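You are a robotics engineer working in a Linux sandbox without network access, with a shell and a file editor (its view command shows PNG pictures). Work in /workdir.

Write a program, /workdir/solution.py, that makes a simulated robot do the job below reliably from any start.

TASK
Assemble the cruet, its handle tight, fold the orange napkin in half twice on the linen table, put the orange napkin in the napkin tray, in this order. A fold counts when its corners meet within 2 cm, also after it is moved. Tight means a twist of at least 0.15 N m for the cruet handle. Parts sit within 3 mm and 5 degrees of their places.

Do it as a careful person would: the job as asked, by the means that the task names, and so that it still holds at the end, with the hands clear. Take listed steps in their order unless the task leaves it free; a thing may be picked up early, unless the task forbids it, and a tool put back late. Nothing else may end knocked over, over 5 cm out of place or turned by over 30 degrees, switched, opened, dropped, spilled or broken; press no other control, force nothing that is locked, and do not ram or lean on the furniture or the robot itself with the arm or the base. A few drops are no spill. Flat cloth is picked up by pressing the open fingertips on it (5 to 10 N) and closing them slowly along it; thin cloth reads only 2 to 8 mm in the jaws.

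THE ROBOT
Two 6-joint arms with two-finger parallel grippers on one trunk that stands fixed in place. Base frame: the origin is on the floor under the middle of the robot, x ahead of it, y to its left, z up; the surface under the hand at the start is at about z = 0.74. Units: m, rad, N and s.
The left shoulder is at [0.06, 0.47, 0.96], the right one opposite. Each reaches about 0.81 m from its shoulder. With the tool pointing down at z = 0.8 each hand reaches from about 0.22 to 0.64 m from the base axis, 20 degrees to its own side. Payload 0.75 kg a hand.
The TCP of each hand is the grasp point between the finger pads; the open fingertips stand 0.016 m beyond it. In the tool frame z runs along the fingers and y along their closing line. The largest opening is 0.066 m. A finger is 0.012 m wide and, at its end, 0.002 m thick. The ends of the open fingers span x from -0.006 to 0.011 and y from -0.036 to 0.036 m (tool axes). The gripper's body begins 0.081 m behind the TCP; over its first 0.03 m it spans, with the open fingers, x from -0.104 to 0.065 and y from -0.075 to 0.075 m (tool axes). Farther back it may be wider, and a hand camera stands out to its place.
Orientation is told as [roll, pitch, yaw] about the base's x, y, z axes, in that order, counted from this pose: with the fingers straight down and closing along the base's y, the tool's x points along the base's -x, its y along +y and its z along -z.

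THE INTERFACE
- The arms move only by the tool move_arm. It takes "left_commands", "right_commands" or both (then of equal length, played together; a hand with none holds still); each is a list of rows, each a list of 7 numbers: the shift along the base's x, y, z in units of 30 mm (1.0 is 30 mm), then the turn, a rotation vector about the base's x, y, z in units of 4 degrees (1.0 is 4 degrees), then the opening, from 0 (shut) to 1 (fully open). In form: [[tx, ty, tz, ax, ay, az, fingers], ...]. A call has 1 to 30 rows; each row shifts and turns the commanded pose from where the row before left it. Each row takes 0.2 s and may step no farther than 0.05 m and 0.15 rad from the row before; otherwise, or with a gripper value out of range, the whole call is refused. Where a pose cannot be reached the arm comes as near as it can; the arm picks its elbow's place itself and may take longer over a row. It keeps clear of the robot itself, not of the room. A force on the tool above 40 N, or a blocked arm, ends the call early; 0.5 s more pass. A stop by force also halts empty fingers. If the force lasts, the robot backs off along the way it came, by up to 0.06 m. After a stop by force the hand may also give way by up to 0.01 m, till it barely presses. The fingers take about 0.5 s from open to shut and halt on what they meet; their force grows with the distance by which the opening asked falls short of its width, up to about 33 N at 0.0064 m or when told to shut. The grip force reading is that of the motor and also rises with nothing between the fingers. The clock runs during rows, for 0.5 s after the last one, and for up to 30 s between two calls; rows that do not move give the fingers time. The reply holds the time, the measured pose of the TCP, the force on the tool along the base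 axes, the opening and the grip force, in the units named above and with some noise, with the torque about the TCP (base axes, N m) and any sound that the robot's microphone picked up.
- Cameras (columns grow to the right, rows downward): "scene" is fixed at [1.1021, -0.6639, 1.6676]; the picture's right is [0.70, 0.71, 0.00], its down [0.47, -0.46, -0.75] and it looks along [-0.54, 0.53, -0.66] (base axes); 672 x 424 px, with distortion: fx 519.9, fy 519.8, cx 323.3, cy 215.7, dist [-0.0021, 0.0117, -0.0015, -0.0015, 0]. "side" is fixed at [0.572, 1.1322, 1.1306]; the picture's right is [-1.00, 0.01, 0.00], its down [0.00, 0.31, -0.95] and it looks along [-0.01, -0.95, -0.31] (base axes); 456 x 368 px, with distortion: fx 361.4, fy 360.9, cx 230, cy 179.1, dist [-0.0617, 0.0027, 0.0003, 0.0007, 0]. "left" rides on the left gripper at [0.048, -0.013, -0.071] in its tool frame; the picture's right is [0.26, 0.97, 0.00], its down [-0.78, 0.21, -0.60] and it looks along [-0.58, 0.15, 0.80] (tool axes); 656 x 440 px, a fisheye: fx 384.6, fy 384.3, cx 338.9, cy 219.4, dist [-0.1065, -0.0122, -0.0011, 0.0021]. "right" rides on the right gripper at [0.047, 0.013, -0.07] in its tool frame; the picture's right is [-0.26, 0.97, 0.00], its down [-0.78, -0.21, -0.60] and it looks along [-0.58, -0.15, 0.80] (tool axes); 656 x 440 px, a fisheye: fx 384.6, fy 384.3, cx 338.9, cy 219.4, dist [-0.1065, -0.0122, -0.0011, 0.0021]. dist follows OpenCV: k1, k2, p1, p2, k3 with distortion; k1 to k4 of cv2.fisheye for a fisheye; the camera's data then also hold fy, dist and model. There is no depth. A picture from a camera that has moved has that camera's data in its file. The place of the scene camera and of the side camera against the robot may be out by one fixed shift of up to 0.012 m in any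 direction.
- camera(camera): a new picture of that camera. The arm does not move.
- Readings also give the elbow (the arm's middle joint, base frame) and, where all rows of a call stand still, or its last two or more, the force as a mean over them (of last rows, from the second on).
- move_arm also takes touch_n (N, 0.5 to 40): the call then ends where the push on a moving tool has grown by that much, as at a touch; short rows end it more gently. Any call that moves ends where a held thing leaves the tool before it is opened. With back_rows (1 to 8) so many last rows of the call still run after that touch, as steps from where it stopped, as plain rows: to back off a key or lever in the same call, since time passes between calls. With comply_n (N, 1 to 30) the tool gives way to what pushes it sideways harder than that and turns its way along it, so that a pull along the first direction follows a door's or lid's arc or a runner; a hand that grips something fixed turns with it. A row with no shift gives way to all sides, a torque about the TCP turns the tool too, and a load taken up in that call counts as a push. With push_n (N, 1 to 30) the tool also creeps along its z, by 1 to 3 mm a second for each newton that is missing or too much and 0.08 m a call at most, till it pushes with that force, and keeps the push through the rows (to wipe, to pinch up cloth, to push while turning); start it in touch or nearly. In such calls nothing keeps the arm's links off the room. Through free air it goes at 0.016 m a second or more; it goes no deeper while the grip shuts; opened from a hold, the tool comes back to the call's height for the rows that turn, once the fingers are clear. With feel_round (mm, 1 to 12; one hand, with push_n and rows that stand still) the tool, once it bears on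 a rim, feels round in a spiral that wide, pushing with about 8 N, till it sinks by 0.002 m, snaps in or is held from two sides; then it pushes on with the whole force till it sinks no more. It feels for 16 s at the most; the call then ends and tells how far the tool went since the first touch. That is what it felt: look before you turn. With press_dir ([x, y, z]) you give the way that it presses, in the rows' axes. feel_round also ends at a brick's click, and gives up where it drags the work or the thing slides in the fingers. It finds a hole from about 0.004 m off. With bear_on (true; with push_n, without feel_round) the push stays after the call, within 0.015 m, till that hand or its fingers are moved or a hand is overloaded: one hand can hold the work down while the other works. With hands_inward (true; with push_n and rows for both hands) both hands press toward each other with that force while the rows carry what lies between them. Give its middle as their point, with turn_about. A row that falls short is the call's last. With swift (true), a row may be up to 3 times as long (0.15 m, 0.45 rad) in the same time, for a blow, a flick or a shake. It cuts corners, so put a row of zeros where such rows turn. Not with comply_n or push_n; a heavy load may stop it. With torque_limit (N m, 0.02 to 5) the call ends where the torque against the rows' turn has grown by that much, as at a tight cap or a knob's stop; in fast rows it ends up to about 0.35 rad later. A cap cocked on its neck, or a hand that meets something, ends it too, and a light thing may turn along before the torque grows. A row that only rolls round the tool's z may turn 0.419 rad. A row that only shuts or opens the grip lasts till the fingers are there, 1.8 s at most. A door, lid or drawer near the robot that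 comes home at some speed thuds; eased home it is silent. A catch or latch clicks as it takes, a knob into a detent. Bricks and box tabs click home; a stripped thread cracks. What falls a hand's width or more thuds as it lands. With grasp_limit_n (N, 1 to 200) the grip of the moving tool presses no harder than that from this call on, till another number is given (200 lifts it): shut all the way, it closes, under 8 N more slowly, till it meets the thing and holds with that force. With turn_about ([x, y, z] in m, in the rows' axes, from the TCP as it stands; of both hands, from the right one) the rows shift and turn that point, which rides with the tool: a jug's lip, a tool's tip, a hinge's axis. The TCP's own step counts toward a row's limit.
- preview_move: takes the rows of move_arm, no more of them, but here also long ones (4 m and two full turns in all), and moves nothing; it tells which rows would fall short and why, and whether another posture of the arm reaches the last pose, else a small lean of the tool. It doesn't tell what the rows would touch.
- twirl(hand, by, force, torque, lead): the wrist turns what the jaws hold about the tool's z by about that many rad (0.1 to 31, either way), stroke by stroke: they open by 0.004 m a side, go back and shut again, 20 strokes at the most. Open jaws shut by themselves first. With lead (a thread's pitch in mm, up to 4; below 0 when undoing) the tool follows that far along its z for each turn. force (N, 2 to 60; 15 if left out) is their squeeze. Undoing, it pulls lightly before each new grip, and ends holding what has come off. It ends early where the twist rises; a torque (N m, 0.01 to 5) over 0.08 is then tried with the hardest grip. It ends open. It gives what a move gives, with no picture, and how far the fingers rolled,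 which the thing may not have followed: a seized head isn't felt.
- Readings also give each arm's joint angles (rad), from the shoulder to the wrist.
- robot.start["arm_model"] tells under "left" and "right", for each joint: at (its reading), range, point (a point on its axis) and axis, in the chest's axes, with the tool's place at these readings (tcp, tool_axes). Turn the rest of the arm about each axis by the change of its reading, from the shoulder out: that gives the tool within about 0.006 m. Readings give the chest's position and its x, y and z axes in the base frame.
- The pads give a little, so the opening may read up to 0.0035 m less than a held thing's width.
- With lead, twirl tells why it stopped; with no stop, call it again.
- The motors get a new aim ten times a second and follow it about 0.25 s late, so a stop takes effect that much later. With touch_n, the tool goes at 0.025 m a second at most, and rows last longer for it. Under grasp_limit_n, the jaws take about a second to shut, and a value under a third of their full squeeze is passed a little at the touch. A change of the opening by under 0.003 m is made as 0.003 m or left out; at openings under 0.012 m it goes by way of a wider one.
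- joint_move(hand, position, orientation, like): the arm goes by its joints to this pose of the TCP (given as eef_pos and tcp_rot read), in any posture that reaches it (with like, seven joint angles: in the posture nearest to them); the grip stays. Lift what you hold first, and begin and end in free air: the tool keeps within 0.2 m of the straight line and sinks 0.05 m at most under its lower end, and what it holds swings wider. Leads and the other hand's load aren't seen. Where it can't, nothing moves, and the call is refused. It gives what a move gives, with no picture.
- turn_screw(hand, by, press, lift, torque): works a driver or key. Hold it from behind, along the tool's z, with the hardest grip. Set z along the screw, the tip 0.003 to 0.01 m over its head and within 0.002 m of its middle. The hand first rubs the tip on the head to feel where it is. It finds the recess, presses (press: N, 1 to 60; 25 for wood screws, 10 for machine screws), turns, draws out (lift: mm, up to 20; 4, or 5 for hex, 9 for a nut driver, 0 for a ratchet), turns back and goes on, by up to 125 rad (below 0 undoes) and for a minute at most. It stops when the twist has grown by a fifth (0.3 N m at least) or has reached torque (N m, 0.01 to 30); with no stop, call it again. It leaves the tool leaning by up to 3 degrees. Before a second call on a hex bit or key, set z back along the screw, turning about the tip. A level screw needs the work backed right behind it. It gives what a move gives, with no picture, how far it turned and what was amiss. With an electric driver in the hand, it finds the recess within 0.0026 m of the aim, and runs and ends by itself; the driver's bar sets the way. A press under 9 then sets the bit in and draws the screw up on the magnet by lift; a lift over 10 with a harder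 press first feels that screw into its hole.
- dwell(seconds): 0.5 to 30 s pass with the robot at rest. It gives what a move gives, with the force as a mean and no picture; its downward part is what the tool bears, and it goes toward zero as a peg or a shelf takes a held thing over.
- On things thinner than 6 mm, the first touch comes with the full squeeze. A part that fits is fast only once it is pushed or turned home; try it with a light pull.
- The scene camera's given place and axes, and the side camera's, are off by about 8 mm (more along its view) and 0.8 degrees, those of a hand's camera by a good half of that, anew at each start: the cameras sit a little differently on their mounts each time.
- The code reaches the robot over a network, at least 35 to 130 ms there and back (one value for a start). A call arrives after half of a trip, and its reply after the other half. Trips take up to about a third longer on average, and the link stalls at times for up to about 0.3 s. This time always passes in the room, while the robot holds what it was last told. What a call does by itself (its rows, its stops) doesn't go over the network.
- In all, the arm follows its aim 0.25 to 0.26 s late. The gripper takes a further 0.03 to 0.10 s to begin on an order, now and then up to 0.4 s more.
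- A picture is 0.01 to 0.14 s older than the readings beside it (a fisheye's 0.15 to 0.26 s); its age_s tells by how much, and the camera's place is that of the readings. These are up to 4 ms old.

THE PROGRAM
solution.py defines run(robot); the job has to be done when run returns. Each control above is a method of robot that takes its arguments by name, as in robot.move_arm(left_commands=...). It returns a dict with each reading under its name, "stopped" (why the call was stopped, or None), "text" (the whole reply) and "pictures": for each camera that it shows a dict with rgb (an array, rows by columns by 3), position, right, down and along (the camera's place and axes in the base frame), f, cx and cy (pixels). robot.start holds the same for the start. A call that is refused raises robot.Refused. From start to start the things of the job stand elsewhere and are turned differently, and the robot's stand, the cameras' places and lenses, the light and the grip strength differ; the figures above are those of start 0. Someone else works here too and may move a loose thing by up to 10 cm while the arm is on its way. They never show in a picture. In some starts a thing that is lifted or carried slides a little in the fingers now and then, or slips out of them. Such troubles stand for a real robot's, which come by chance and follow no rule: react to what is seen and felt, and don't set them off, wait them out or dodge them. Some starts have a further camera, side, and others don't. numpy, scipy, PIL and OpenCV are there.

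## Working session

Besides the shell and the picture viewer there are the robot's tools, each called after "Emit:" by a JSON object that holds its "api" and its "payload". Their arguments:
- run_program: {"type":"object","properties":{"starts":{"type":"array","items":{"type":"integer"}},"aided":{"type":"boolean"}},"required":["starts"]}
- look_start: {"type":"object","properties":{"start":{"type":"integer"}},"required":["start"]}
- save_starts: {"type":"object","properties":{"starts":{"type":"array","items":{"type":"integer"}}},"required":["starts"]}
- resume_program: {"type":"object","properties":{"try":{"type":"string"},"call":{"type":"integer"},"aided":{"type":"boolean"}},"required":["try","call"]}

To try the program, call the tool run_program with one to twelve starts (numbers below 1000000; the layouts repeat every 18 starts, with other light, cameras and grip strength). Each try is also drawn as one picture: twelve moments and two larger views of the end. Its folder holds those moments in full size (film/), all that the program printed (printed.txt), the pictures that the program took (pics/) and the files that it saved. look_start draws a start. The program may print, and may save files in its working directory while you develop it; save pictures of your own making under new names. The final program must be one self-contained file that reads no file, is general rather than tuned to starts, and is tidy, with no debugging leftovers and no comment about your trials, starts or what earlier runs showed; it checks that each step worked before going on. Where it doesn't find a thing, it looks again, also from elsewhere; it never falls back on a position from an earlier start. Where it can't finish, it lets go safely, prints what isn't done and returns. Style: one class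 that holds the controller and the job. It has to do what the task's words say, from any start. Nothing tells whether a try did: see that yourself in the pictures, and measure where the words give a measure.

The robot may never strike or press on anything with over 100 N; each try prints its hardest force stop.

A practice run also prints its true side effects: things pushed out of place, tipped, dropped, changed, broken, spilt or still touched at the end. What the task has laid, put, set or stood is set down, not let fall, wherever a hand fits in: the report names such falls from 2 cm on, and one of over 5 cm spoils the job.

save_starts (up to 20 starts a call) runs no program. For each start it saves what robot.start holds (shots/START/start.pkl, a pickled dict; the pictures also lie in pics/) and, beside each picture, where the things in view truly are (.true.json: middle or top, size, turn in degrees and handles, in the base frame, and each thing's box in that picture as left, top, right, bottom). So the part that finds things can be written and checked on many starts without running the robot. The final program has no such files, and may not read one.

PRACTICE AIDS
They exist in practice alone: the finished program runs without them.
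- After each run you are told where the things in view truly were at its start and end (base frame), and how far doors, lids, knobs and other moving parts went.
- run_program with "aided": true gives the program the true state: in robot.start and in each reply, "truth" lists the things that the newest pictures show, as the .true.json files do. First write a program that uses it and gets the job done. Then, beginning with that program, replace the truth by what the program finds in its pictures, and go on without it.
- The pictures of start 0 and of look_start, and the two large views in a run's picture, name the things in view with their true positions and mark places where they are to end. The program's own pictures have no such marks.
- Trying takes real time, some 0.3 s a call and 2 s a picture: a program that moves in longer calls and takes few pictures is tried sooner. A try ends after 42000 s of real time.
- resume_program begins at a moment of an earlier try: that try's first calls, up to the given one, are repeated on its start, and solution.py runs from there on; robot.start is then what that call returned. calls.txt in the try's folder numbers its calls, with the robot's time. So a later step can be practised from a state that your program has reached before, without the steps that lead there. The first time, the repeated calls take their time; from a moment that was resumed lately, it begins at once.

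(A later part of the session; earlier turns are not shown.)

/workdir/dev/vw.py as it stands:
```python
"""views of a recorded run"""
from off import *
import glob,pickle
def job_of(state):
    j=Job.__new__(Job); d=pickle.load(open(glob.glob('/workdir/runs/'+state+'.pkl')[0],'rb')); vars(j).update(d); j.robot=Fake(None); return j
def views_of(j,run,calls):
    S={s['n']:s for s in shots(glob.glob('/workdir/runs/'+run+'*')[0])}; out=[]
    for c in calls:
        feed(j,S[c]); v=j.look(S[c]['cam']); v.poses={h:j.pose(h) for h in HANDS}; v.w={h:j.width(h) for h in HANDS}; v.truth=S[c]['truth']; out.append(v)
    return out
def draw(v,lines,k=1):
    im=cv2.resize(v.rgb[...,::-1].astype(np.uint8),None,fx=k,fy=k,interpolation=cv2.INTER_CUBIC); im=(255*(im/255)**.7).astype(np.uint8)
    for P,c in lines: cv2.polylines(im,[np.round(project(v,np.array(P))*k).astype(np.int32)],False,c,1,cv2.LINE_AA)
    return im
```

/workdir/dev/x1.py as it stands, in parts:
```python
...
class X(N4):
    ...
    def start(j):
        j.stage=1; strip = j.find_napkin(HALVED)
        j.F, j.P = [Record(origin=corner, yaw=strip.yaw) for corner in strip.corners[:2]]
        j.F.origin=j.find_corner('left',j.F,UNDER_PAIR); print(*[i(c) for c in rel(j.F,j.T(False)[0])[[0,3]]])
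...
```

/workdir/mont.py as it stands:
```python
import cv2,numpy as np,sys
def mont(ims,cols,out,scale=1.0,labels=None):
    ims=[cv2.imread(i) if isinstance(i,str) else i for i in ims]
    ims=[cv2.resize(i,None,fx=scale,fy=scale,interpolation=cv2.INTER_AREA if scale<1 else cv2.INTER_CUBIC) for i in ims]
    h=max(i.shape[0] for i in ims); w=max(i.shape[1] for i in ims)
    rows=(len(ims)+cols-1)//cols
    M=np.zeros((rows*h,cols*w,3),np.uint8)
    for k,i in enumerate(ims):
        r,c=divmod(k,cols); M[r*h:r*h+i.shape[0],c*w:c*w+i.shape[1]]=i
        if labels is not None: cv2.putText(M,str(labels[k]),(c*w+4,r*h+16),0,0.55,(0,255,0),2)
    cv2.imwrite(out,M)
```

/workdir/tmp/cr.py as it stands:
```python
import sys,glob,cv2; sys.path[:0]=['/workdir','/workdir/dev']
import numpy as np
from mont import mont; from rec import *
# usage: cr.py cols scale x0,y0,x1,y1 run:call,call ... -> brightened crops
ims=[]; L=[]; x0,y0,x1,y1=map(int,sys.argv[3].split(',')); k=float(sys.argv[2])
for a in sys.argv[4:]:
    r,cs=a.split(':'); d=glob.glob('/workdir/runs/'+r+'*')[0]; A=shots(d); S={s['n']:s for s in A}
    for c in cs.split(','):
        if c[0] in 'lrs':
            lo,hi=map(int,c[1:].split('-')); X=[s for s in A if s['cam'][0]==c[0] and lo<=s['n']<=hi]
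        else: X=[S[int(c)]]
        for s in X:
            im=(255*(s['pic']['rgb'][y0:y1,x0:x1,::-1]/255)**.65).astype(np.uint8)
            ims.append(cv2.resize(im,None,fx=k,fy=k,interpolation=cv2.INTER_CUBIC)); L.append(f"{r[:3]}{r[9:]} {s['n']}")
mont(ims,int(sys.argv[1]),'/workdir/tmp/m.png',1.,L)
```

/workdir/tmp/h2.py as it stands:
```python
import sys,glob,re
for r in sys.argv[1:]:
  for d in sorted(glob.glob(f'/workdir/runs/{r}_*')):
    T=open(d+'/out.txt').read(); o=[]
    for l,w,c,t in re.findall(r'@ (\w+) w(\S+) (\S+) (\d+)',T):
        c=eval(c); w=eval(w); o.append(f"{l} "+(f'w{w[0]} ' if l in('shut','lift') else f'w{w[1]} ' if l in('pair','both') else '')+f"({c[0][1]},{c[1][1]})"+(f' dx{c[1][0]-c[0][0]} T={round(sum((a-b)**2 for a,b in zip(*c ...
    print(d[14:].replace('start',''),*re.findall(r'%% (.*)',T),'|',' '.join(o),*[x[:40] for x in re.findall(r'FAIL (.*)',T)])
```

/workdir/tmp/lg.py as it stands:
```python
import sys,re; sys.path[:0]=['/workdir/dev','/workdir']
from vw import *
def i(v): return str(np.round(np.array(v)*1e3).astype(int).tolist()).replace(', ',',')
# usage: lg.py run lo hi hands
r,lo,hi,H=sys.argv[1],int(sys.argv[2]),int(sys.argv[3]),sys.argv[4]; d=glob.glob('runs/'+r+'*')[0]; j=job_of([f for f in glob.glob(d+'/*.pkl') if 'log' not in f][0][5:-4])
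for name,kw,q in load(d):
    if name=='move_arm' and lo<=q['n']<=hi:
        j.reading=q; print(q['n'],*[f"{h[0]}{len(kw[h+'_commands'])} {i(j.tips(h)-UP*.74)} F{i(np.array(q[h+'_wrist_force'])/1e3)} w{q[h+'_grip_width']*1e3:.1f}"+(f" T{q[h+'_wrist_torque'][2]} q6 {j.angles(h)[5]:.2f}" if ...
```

Emit:
{"api": "run_program", "payload": {"starts": [67,68,72,75,80,88,89,90], "aided": true}}

```text
start 67: the program ran to its end; ended at 176 s after 137 calls; force stops 1, the hardest at 40 N; side effects: dinner napkin is still touched; picture: runs/223_start67/film.png
truly, at the start (base frame, m): salt pot middle [0.355, -0.272, 0.775], turned -90.0 degrees; pepper pot middle [0.355, -0.342, 0.775], turned -90.0 degrees; oregano pot middle [0.433, -0.45, 0.775], turned -90.0 degrees; mustard pot middle [0.352, -0.418, 0.775], turned -90.0 degrees; cruet column middle [0.5, -0.45, 0.771], turned -90.0 degrees; cruet handle middle [0.55, -0.42, 0.764], turned -90.0 degrees; orange napkin middle [0.399, -0.019, 0.741], its own corners [[0.197, 0.131, 0.741], [0.252, -0.22, 0.741], [0.599, -0.165, 0.741], [0.546, 0.177, 0.741]], 98% lying open; linen table top [0.545, -0.02, 0.74], turned -90.0 degrees; napkin tray top [0.445, 0.32, 0.745], turned -90.0 degrees; cruet tray middle [0.445, -0.36, 0.746], turned -90.0 degrees; cruet stand middle [0.489, -0.324, 0.783], turned -90.0 degrees
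truly, at the end (base frame, m): salt pot middle [0.355, -0.272, 0.775], turned -90.0 degrees; pepper pot middle [0.355, -0.342, 0.775], turned -90.0 degrees; oregano pot middle [0.433, -0.45, 0.775], turned -90.0 degrees; mustard pot middle [0.352, -0.418, 0.775], turned -90.0 degrees; cruet column middle [0.5, -0.45, 0.771], turned -90.0 degrees; cruet handle middle [0.55, -0.42, 0.764], turned -90.0 degrees; orange napkin middle [0.505, -0.045, 0.741], its own corners [[0.316, -0.003, 0.749], [0.591, -0.218, 0.741], [0.598, -0.219, 0.741], [0.316, -0.008, 0.741]], 51% lying open; linen table top [0.545, -0.02, 0.74], turned -90.0 degrees; napkin tray top [0.445, 0.32, 0.745], turned -90.0 degrees; napkin tray middle [0.445, 0.32, 0.755], turned -90.0 degrees; cruet stand middle [0.489, -0.324, 0.783], turned -90.0 degrees; cruet tray middle [0.445, -0.36, 0.746], turned -90.0 degrees

start 68: the program ran to its end; ended at 222 s after 175 calls; force stops 0; side effects: dinner napkin is still touched; picture: runs/223_start68/film.png
truly, at the start (base frame, m): salt pot middle [0.355, -0.272, 0.775], turned -90.0 degrees; pepper pot middle [0.355, -0.342, 0.775], turned -90.0 degrees; oregano pot middle [0.433, -0.45, 0.775], turned -90.0 degrees; mustard pot middle [0.352, -0.418, 0.775], turned -90.0 degrees; cruet column middle [0.5, -0.45, 0.771], turned -90.0 degrees; cruet handle middle [0.55, -0.42, 0.764], turned -90.0 degrees; orange napkin middle [0.408, -0.038, 0.741], its own corners [[0.241, 0.151, 0.741], [0.223, -0.205, 0.741], [0.574, -0.222, 0.741], [0.592, 0.124, 0.741]], 98% lying open; linen table top [0.545, -0.02, 0.74], turned -90.0 degrees; napkin tray top [0.445, 0.32, 0.745], turned -90.0 degrees; cruet tray middle [0.445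, -0.36, 0.746], turned -90.0 degrees; cruet stand middle [0.489, -0.324, 0.783], turned -90.0 degrees; napkin tray middle [0.445, 0.32, 0.755], turned -90.0 degrees
truly, at the end (base frame, m): salt pot middle [0.355, -0.272, 0.775], turned -90.0 degrees; pepper pot middle [0.355, -0.342, 0.775], turned -90.0 degrees; oregano pot middle [0.433, -0.45, 0.775], turned -90.0 degrees; mustard pot middle [0.352, -0.418, 0.775], turned -90.0 degrees; cruet column middle [0.5, -0.45, 0.771], turned -90.0 degrees; cruet handle middle [0.55, -0.42, 0.764], turned -90.0 degrees; orange napkin middle [0.495, -0.053, 0.742], its own corners [[0.317, -0.042, 0.775], [0.607, -0.213, 0.742], [0.607, -0.213, 0.741], [0.326, -0.045, 0.768]], 50% lying open; linen table top [0.545, -0.02, 0.74], turned -90.0 degrees; napkin tray top [0.445, 0.32, 0.745], turned -90.0 degrees; napkin tray middle [0.445, 0.32, 0.755], turned -90.0 degrees; cruet stand middle [0.489, -0.324, 0.783], turned -90.0 degrees; cruet tray middle [0.445, -0.36, 0.746], turned -90.0 degrees

start 72: the program ran to its end; ended at 219 s after 164 calls; force stops 0; side effects: dinner napkin is still touched; picture: runs/223_start72/film.png
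truly, at the start (base frame, m): salt pot middle [0.355, -0.272, 0.775], turned -90.0 degrees; pepper pot middle [0.355, -0.342, 0.775], turned -90.0 degrees; oregano pot middle [0.433, -0.45, 0.775], turned -90.0 degrees; mustard pot middle [0.352, -0.418, 0.775], turned -90.0 degrees; cruet column middle [0.5, -0.45, 0.771], turned -90.0 degrees; cruet handle middle [0.55, -0.42, 0.764], turned -90.0 degrees; orange napkin middle [0.452, 0.001, 0.741], its own corners [[0.273, 0.178, 0.741], [0.278, -0.178, 0.741], [0.629, -0.172, 0.741], [0.625, 0.174, 0.741]], 98% lying open; linen table top [0.545, -0.02, 0.74], turned -90.0 degrees; napkin tray top [0.445, 0.32, 0.745], turned -90.0 degrees; cruet tray middle [0.445, -0.36, 0.746], turned -90.0 degrees; cruet stand middle [0.489, -0.324, 0.783], turned -90.0 degrees; napkin tray middle [0.445, 0.32, 0.755], turned -90.0 degrees
truly, at the end (base frame, m): salt pot middle [0.355, -0.272, 0.775], turned -90.0 degrees; pepper pot middle [0.355, -0.342, 0.775], turned -90.0 degrees; oregano pot middle [0.433, -0.45, 0.775], turned -90.0 degrees; mustard pot middle [0.352, -0.418, 0.775], turned -90.0 degrees; cruet column middle [0.5, -0.45, 0.771], turned -90.0 degrees; cruet handle middle [0.55, -0.42, 0.764], turned -90.0 degrees; orange napkin middle [0.501, -0.045, 0.742], its own corners [[0.32, -0.001, 0.77], [0.594, -0.212, 0.741], [0.602, -0.213, 0.741], [0.327, -0.026, 0.769]], 50% lying open; linen table top [0.545, -0.02, 0.74], turned -90.0 degrees; napkin tray top [0.445, 0.32, 0.745], turned -90.0 degrees; napkin tray middle [0.445, 0.32, 0.755], turned -90.0 degrees; cruet stand middle [0.489, -0.324, 0.783], turned -90.0 degrees; cruet tray middle [0.445, -0.36, 0.746], turned -90.0 degrees

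start 75: the program ran to its end; ended at 200 s after 158 calls; force stops 0; side effects: dinner napkin is still touched; picture: runs/223_start75/film.png
truly, at the start (base frame, m): salt pot middle [0.355, -0.272, 0.775], turned -90.0 degrees; pepper pot middle [0.355, -0.342, 0.775], turned -90.0 degrees; oregano pot middle [0.433, -0.45, 0.775], turned -90.0 degrees; mustard pot middle [0.352, -0.418, 0.775], turned -90.0 degrees; cruet column middle [0.5, -0.45, 0.771], turned -90.0 degrees; cruet handle middle [0.55, -0.42, 0.764], turned -90.0 degrees; orange napkin middle [0.42, -0.032, 0.741], its own corners [[0.253, 0.156, 0.741], [0.235, -0.199, 0.741], [0.586, -0.215, 0.741], [0.603, 0.131, 0.741]], 98% lying open; linen table top [0.545, -0.02, 0.74], turned -90.0 degrees; napkin tray top [0.445, 0.32, 0.745], turned -90.0 degrees; cruet tray middle [0.445, -0.36, 0.746], turned -90.0 degrees; cruet stand middle [0.489, -0.324, 0.783], turned -90.0 degrees; napkin tray middle [0.445, 0.32, 0.755], turned -90.0 degrees
truly, at the end (base frame, m): salt pot middle [0.355, -0.272, 0.775], turned -90.0 degrees; pepper pot middle [0.355, -0.342, 0.775], turned -90.0 degrees; oregano pot middle [0.433, -0.45, 0.775], turned -90.0 degrees; mustard pot middle [0.352, -0.418, 0.775], turned -90.0 degrees; cruet column middle [0.5, -0.45, 0.771], turned -90.0 degrees; cruet handle middle [0.55, -0.42, 0.764], turned -90.0 degrees; orange napkin middle [0.504, -0.041, 0.742], its own corners [[0.329, -0.01, 0.777], [0.597, -0.212, 0.741], [0.599, -0.212, 0.741], [0.333, -0.008, 0.771]], 50% lying open; linen table top [0.545, -0.02, 0.74], turned -90.0 degrees; napkin tray top [0.445, 0.32, 0.745], turned -90.0 degrees; napkin tray middle [0.445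, 0.32, 0.755], turned -90.0 degrees; cruet stand middle [0.489, -0.324, 0.783], turned -90.0 degrees; cruet tray middle [0.445, -0.36, 0.746], turned -90.0 degrees

start 80: the program ran to its end; ended at 221 s after 166 calls; force stops 0; side effects: dinner napkin is still touched; picture: runs/223_start80/film.png
truly, at the start (base frame, m): salt pot middle [0.355, -0.272, 0.775], turned -90.0 degrees; pepper pot middle [0.355, -0.342, 0.775], turned -90.0 degrees; oregano pot middle [0.433, -0.45, 0.775], turned -90.0 degrees; mustard pot middle [0.352, -0.418, 0.775], turned -90.0 degrees; cruet column middle [0.5, -0.45, 0.771], turned -90.0 degrees; cruet handle middle [0.55, -0.42, 0.764], turned -90.0 degrees; orange napkin middle [0.472, -0.046, 0.741], its own corners [[0.296, 0.134, 0.741], [0.296, -0.222, 0.741], [0.647, -0.221, 0.741], [0.647, 0.125, 0.741]], 97% lying open; linen table top [0.545, -0.02, 0.74], turned -90.0 degrees; napkin tray top [0.445, 0.32, 0.745], turned -90.0 degrees; cruet tray middle [0.445, -0.36, 0.746], turned -90.0 degrees; cruet stand middle [0.489, -0.324, 0.783], turned -90.0 degrees; napkin tray middle [0.445, 0.32, 0.755], turned -90.0 degrees
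truly, at the end (base frame, m): salt pot middle [0.355, -0.272, 0.775], turned -90.0 degrees; pepper pot middle [0.355, -0.342, 0.775], turned -90.0 degrees; oregano pot middle [0.433, -0.45, 0.775], turned -90.0 degrees; mustard pot middle [0.352, -0.418, 0.775], turned -90.0 degrees; cruet column middle [0.5, -0.45, 0.771], turned -90.0 degrees; cruet handle middle [0.55, -0.42, 0.764], turned -90.0 degrees; orange napkin middle [0.5, -0.046, 0.742], its own corners [[0.319, -0.012, 0.769], [0.6, -0.21, 0.741], [0.606, -0.211, 0.741], [0.324, -0.031, 0.769]], 50% lying open; linen table top [0.545, -0.02, 0.74], turned -90.0 degrees; napkin tray top [0.445, 0.32, 0.745], turned -90.0 degrees; napkin tray middle [0.445, 0.32, 0.755], turned -90.0 degrees; cruet stand middle [0.489, -0.324, 0.783], turned -90.0 degrees; cruet tray middle [0.445, -0.36, 0.746], turned -90.0 degrees

start 88: the program ran to its end; ended at 239 s after 180 calls; force stops 0; side effects: dinner napkin is still touched; picture: runs/223_start88/film.png
truly, at the start (base frame, m): salt pot middle [0.355, -0.272, 0.775], turned -90.0 degrees; pepper pot middle [0.355, -0.342, 0.775], turned -90.0 degrees; oregano pot middle [0.433, -0.45, 0.775], turned -90.0 degrees; mustard pot middle [0.352, -0.418, 0.775], turned -90.0 degrees; cruet column middle [0.5, -0.45, 0.771], turned -90.0 degrees; cruet handle middle [0.55, -0.42, 0.764], turned -90.0 degrees; orange napkin middle [0.471, -0.002, 0.741], its own corners [[0.286, 0.169, 0.741], [0.304, -0.187, 0.741], [0.654, -0.168, 0.741], [0.638, 0.178, 0.741]], 97% lying open; linen table top [0.545, -0.02, 0.74], turned -90.0 degrees; napkin tray top [0.445, 0.32, 0.745], turned -90.0 degrees; cruet tray middle [0.445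, -0.36, 0.746], turned -90.0 degrees; cruet stand middle [0.489, -0.324, 0.783], turned -90.0 degrees
truly, at the end (base frame, m): salt pot middle [0.355, -0.272, 0.775], turned -90.0 degrees; pepper pot middle [0.355, -0.342, 0.775], turned -90.0 degrees; oregano pot middle [0.433, -0.45, 0.775], turned -90.0 degrees; mustard pot middle [0.352, -0.418, 0.775], turned -90.0 degrees; cruet column middle [0.5, -0.45, 0.771], turned -90.0 degrees; cruet handle middle [0.55, -0.42, 0.764], turned -90.0 degrees; orange napkin middle [0.47, -0.066, 0.742], its own corners [[0.28, -0.086, 0.746], [0.617, -0.195, 0.741], [0.622, -0.194, 0.741], [0.283, -0.089, 0.741]], 48% lying open; linen table top [0.545, -0.02, 0.74], turned -90.0 degrees; napkin tray top [0.445, 0.32, 0.745], turned -90.0 degrees; napkin tray middle [0.445, 0.32, 0.755], turned -90.0 degrees; cruet stand middle [0.489, -0.324, 0.783], turned -90.0 degrees; cruet tray middle [0.445, -0.36, 0.746], turned -90.0 degrees

start 89: the program ran to its end; ended at 212 s after 165 calls; force stops 0; side effects: dinner napkin is still touched; picture: runs/223_start89/film.png
truly, at the start (base frame, m): salt pot middle [0.355, -0.272, 0.775], turned -90.0 degrees; pepper pot middle [0.355, -0.342, 0.775], turned -90.0 degrees; oregano pot middle [0.433, -0.45, 0.775], turned -90.0 degrees; mustard pot middle [0.352, -0.418, 0.775], turned -90.0 degrees; cruet column middle [0.5, -0.45, 0.771], turned -90.0 degrees; cruet handle middle [0.55, -0.42, 0.764], turned -90.0 degrees; orange napkin middle [0.454, -0.043, 0.741], its own corners [[0.283, 0.142, 0.741], [0.272, -0.214, 0.741], [0.623, -0.224, 0.741], [0.635, 0.123, 0.741]], 98% lying open; linen table top [0.545, -0.02, 0.74], turned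 -90.0 degrees; napkin tray top [0.445, 0.32, 0.745], turned -90.0 degrees; cruet tray middle [0.445, -0.36, 0.746], turned -90.0 degrees; cruet stand middle [0.489, -0.324, 0.783], turned -90.0 degrees; napkin tray middle [0.445, 0.32, 0.755], turned -90.0 degrees
truly, at the end (base frame, m): salt pot middle [0.355, -0.272, 0.775], turned -90.0 degrees; pepper pot middle [0.355, -0.342, 0.775], turned -90.0 degrees; oregano pot middle [0.433, -0.45, 0.775], turned -90.0 degrees; mustard pot middle [0.352, -0.418, 0.775], turned -90.0 degrees; cruet column middle [0.5, -0.45, 0.771], turned -90.0 degrees; cruet handle middle [0.55, -0.42, 0.764], turned -90.0 degrees; orange napkin middle [0.495, -0.054, 0.742], its own corners [[0.317, -0.039, 0.771], [0.601, -0.213, 0.741], [0.607, -0.214, 0.741], [0.318, -0.05, 0.768]], 50% lying open; linen table top [0.545, -0.02, 0.74], turned -90.0 degrees; napkin tray top [0.445, 0.32, 0.745], turned -90.0 degrees; napkin tray middle [0.445, 0.32, 0.755], turned -90.0 degrees; cruet stand middle [0.489, -0.324, 0.783], turned -90.0 degrees; cruet tray middle [0.445, -0.36, 0.746], turned -90.0 degrees

start 90: the program ran to its end; ended at 219 s after 167 calls; force stops 0; side effects: dinner napkin is still touched; picture: runs/223_start90/film.png
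truly, at the start (base frame, m): salt pot middle [0.355, -0.272, 0.775], turned -90.0 degrees; pepper pot middle [0.355, -0.342, 0.775], turned -90.0 degrees; oregano pot middle [0.433, -0.45, 0.775], turned -90.0 degrees; mustard pot middle [0.352, -0.418, 0.775], turned -90.0 degrees; cruet column middle [0.5, -0.45, 0.771], turned -90.0 degrees; cruet handle middle [0.55, -0.42, 0.764], turned -90.0 degrees; orange napkin middle [0.452, 0.001, 0.741], its own corners [[0.273, 0.178, 0.741], [0.278, -0.178, 0.741], [0.629, -0.172, 0.741], [0.625, 0.174, 0.741]], 98% lying open; linen table top [0.545, -0.02, 0.74], turned -90.0 degrees; napkin tray top [0.445, 0.32, 0.745], turned -90.0 degrees; cruet tray middle [0.445, -0.36, 0.746], turned -90.0 degrees; cruet stand middle [0.489, -0.324, 0.783], turned -90.0 degrees; napkin tray middle [0.445, 0.32, 0.755], turned -90.0 degrees
truly, at the end (base frame, m): salt pot middle [0.355, -0.272, 0.775], turned -90.0 degrees; pepper pot middle [0.355, -0.342, 0.775], turned -90.0 degrees; oregano pot middle [0.433, -0.45, 0.775], turned -90.0 degrees; mustard pot middle [0.352, -0.418, 0.775], turned -90.0 degrees; cruet column middle [0.5, -0.45, 0.771], turned -90.0 degrees; cruet handle middle [0.55, -0.42, 0.764], turned -90.0 degrees; orange napkin middle [0.499, -0.045, 0.742], its own corners [[0.319, -0.013, 0.768], [0.597, -0.209, 0.741], [0.606, -0.211, 0.741], [0.323, -0.031, 0.768]], 50% lying open; linen table top [0.545, -0.02, 0.74], turned -90.0 degrees; napkin tray top [0.445, 0.32, 0.745], turned -90.0 degrees; napkin tray middle [0.445, 0.32, 0.755], turned -90.0 degrees; cruet stand middle [0.489, -0.324, 0.783], turned -90.0 degrees; cruet tray middle [0.445, -0.36, 0.746], turned -90.0 degrees
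```

```bash
cd /workdir; python3 tmp/h2.py 223; grep -h '\*\*' runs/223*/out.txt | cut -c1-170
```

```text
223_67 | flat (6,4) h10 the napkin is not in the fingers
223_68 169 -34 F 4.4 9.8 | flat (3,7) h5 shut w48 (7,10) h17 lift w45 (-7,-7) in (-4,-3) free (-6,-6) mid (-5,-6) dx0 T=1 pair w18 (-4,-2) dx10 T=12 anew [[43,178,41],[18,-177,36],[0,-177,1
223_72 156 -35 F 4.6 7.0 | flat (5,4) h13 shut w34 (11,8) h22 lift w31 (9,4) in (10,5) free (9,5) mid (9,5) dx8 T=9 pair w21 (9,-6) dx21 T=26
223_75 152 -34 F 4.7 9.5 | flat (2,5) h9 shut w65 (5,9) h18 lift w61 (2,7) in (2,7) free (0,3) mid (3,6) dx0 T=4 pair w22 (6,10) dx2 T=7
223_80 158 -33 F 4.4 8.5 | flat (3,2) h8 shut w63 (6,4) h21 lift w25 (2,-10) in (2,-10) free (2,-11) mid (2,-11) dx8 T=15 pair w21 (0,-12) dx16 T=20
223_88 163 -35 F 5.1 9.6 | flat (8,7) h8 shut w23 (15,11) h22 lift w23 (15,8) in (16,10) free (13,10) mid (13,10) dx4 T=5 pair w18 (-80,-81) dx5 T=7
223_89 155 -33 F 3.8 7.8 | flat (7,6) h8 shut w32 (10,9) h17 lift w18 (-5,-13) in (-3,-13) free (-5,-13) mid (-5,-13) dx6 T=10 pair w21 (-29,-36) dx8 T=11
223_90 157 -36 F 4.4 10.3 | flat (8,7) h12 shut w22 (16,11) h22 lift w22 (13,1) in (13,1) free (13,1) mid (13,1) dx8 T=14 pair w19 (-3,-14) dx14 T=18
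  ** [129] stopped in row 4 (left hand): the force on the tool passed its limit at 40 N (the readings are from after the 
  ** [176] out of reach, approached as far as the arm can: row 5 (row 5: the arm would meet the robot's body; short by 0. right hand out of reach, approached as far as th
```

```bash
cd /workdir && rm -f tmp/m.png; python3 tmp/cr.py 4 0.9 100,0,556,250 223_start68:l163-169 223_start72:l150-156 223_start75:l146-152 223_start80:l152-158 223_start88:l157-163 223_start89:l149-155 223_start90:l151-157; python3 tmp/lg.py 223_start67 120 131 lr
```

```text
120 l18 [422,133,61] F[-8,5,2] w66.1 
123 r12 [349,-6,10] F[0,-1,3] w0.0 
124 r6 [349,-4,10] F[-7,-11,5] w0.0 
125 r5 [352,-1,5] F[-5,-10,10] w0.0 
126 l16 [435,117,70] F[-3,8,2] w48.1 
129 l4 [447,103,60] F[3,-3,3] w48.1 row 4 (left hand): the force on the too
130 l6 [430,109,20] F[1,0,4] w48.1 
131 l6 [425,112,11] F[-4,6,3] w48.1 
```

View /workdir/tmp/m.png

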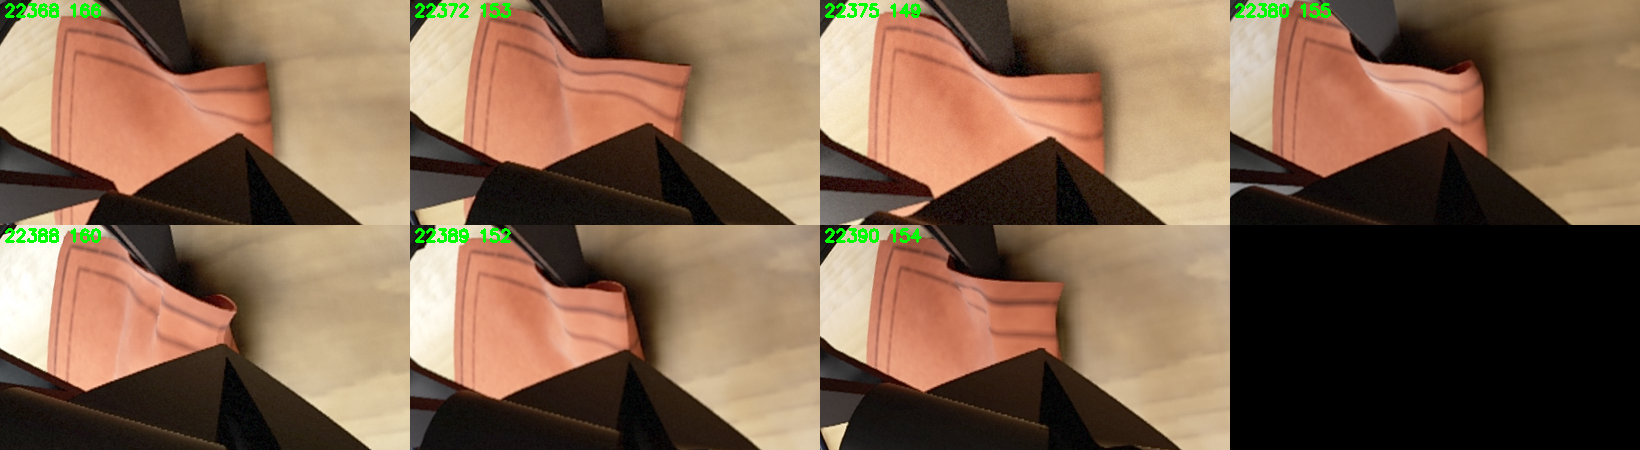

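```bash
cd /workdir
cat > tmp/h3.py <<'E'
import glob,re
R=[]
for d in sorted(glob.glob('runs/*')):
    n=int(d[5:8])
    if n<162 or n>209: continue
    try: T=open(d+'/out.txt').read()
    except: continue
    m=re.search(r'## fold1 0-3(\S+) 1-2(\S+) .* top (\d+)',T)
    if not m: continue
    U=T[m.end():]; w=re.search(r'shut w\[(\d+)',U); p=re.search(r'shut w\[(\d+),\d+\] r 0(\S+) 3(\S+)',U); c=re.findall(r'creep (\S+)',T[:m.start()])
    if not w: continue
    t=round(sum((a-b)**2 for a,b in zip(eval(p[2]),eval(p[3])))**.5) if p and 'FAIL set' not in U[w.end():p.start()] else 99
    R.append((int(m[3]),f"{n}_{d[14:]} {eval(m[1])[0]},{eval(m[2])[0]} c{eval(c[-1])[0] if c else '?'} w{p[1] if p else w[1]} T{t}"+('***' if t>18 else '')))
for h in sorted({r[0] for r in R}): print('h',h,' | '.join(r[1] for r in R if r[0]==h))
E
python3 tmp/h3.py
```

```text
h 4 208_66 -3,-3 c-8 w35 T11
h 5 178_30 -6,0 c-8 w22 T30*** | 200_49 -4,-2 c1 w43 T7 | 200_50 -6,1 c-9 w22 T20*** | 200_53 -6,1 c-8 w26 T5 | 200_54 -6,-1 c-2 w20 T27*** | 201_50 -5,0 c-9 w503 T24*** | 201_52 -5,0 c0 w502 T5 | 201_54 -5,0 c-1 w502 T11 | 204_52 -4,1 c0 w43 T6 | 207_59 -5,0 c-10 w26 T23*** | 207_61 -5,-1 c0 w78 T3 | 207_64 -3,0 c0 w61 T10 | 208_65 -5,-1 c-7 w19 T2 | 208_69 -5,-1 c-7 w35 T6 | 208_72 -2,-2 c2 w21 T30*** | 209_78 -5,-1 c-10 w20 T5 | 209_79 -3,-1 c-7 w46 T2 | 209_87 -3,-1 c-10 w19 T17
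h 6 178_28 -3,2 c-4 w53 T9 | 186_32 -2,0 c0 w34 T2 | 186_36 -5,-1 c-1 w19 T13 | 186_38 -3,0 c0 w33 T4 | 201_41 -3,0 c-1 w495 T4 | 201_47 -4,1 c2 w496 T3 | 204_56 0,-1 c-2 w55 T10 | 208_70 -2,-1 c0 w31 T5 | 208_75 -2,-1 c0 w29 T20*** | 209_84 -4,-1 c-7 w21 T6 | 209_86 -5,-2 c-8 w35 T6
h 7 178_22 -7,1 c0 w32 T4 | 186_39 -2,-2 c-2 w61 T17 | 189_40 -5,1 c-1 w57 T5 | 200_48 -5,0 c-1 w21 T5 | 201_51 -6,1 c1 w499 T4 | 207_60 -6,1 c-1 w23 T24*** | 208_71 -5,-2 c-7 w28 T8 | 209_77 1,-1 c-5 w25 T7 | 209_88 1,-3 c-2 w21 T25***
h 8 186_31 -6,2 c-10 w81 T13 | 200_47 -7,3 c1 w19 T21*** | 200_52 -6,3 c1 w22 T11 | 208_67 2,-2 c0 w23 T27*** | 208_74 1,1 c-12 w25 T5
h 9 189_42 -8,3 c1 w24 T28*** | 204_50 -3,-3 c-11 w36 T7 | 207_55 -7,-1 c-11 w22 T21*** | 209_85 1,-3 c-2 w20 T26***
h 10 189_46 -1,7 c-2 w62 T4 | 200_51 1,5 c-9 w31 T23*** | 207_62 -1,4 c1 w59 T4 | 209_81 3,-4 c-5 w24 T35***
h 11 189_44 -1,6 c0 w55 T5
h 12 204_57 -1,-4 c-2 w34 T9 | 209_80 7,-3 c-7 w25 T28***
h 13 189_45 1,8 c-1 w22 T4 | 208_68 1,-5 c0 w24 T26*** | 209_82 7,-2 c-7 w22 T23***
h 14 178_20 -6,-1 c-9 w32 T1 | 178_27 -3,-6 c-3 w74 T25***
h 15 186_35 -8,0 c-10 w21 T7 | 186_37 -8,2 c-8 w81 T15 | 189_33 -11,5 c-6 w87 T7 | 189_41 -5,-1 c-8 w83 T20*** | 189_43 -7,4 c1 w84 T7 | 208_73 -4,-7 c-9 w37 T8
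h 17 207_58 -4,17 c0 w20 T32*** | 208_76 -1,14 c1 w36 T3 | 209_83 -2,10 c1 w47 T4
h 31 204_54 -32,90 c-14 w64 T99***
```

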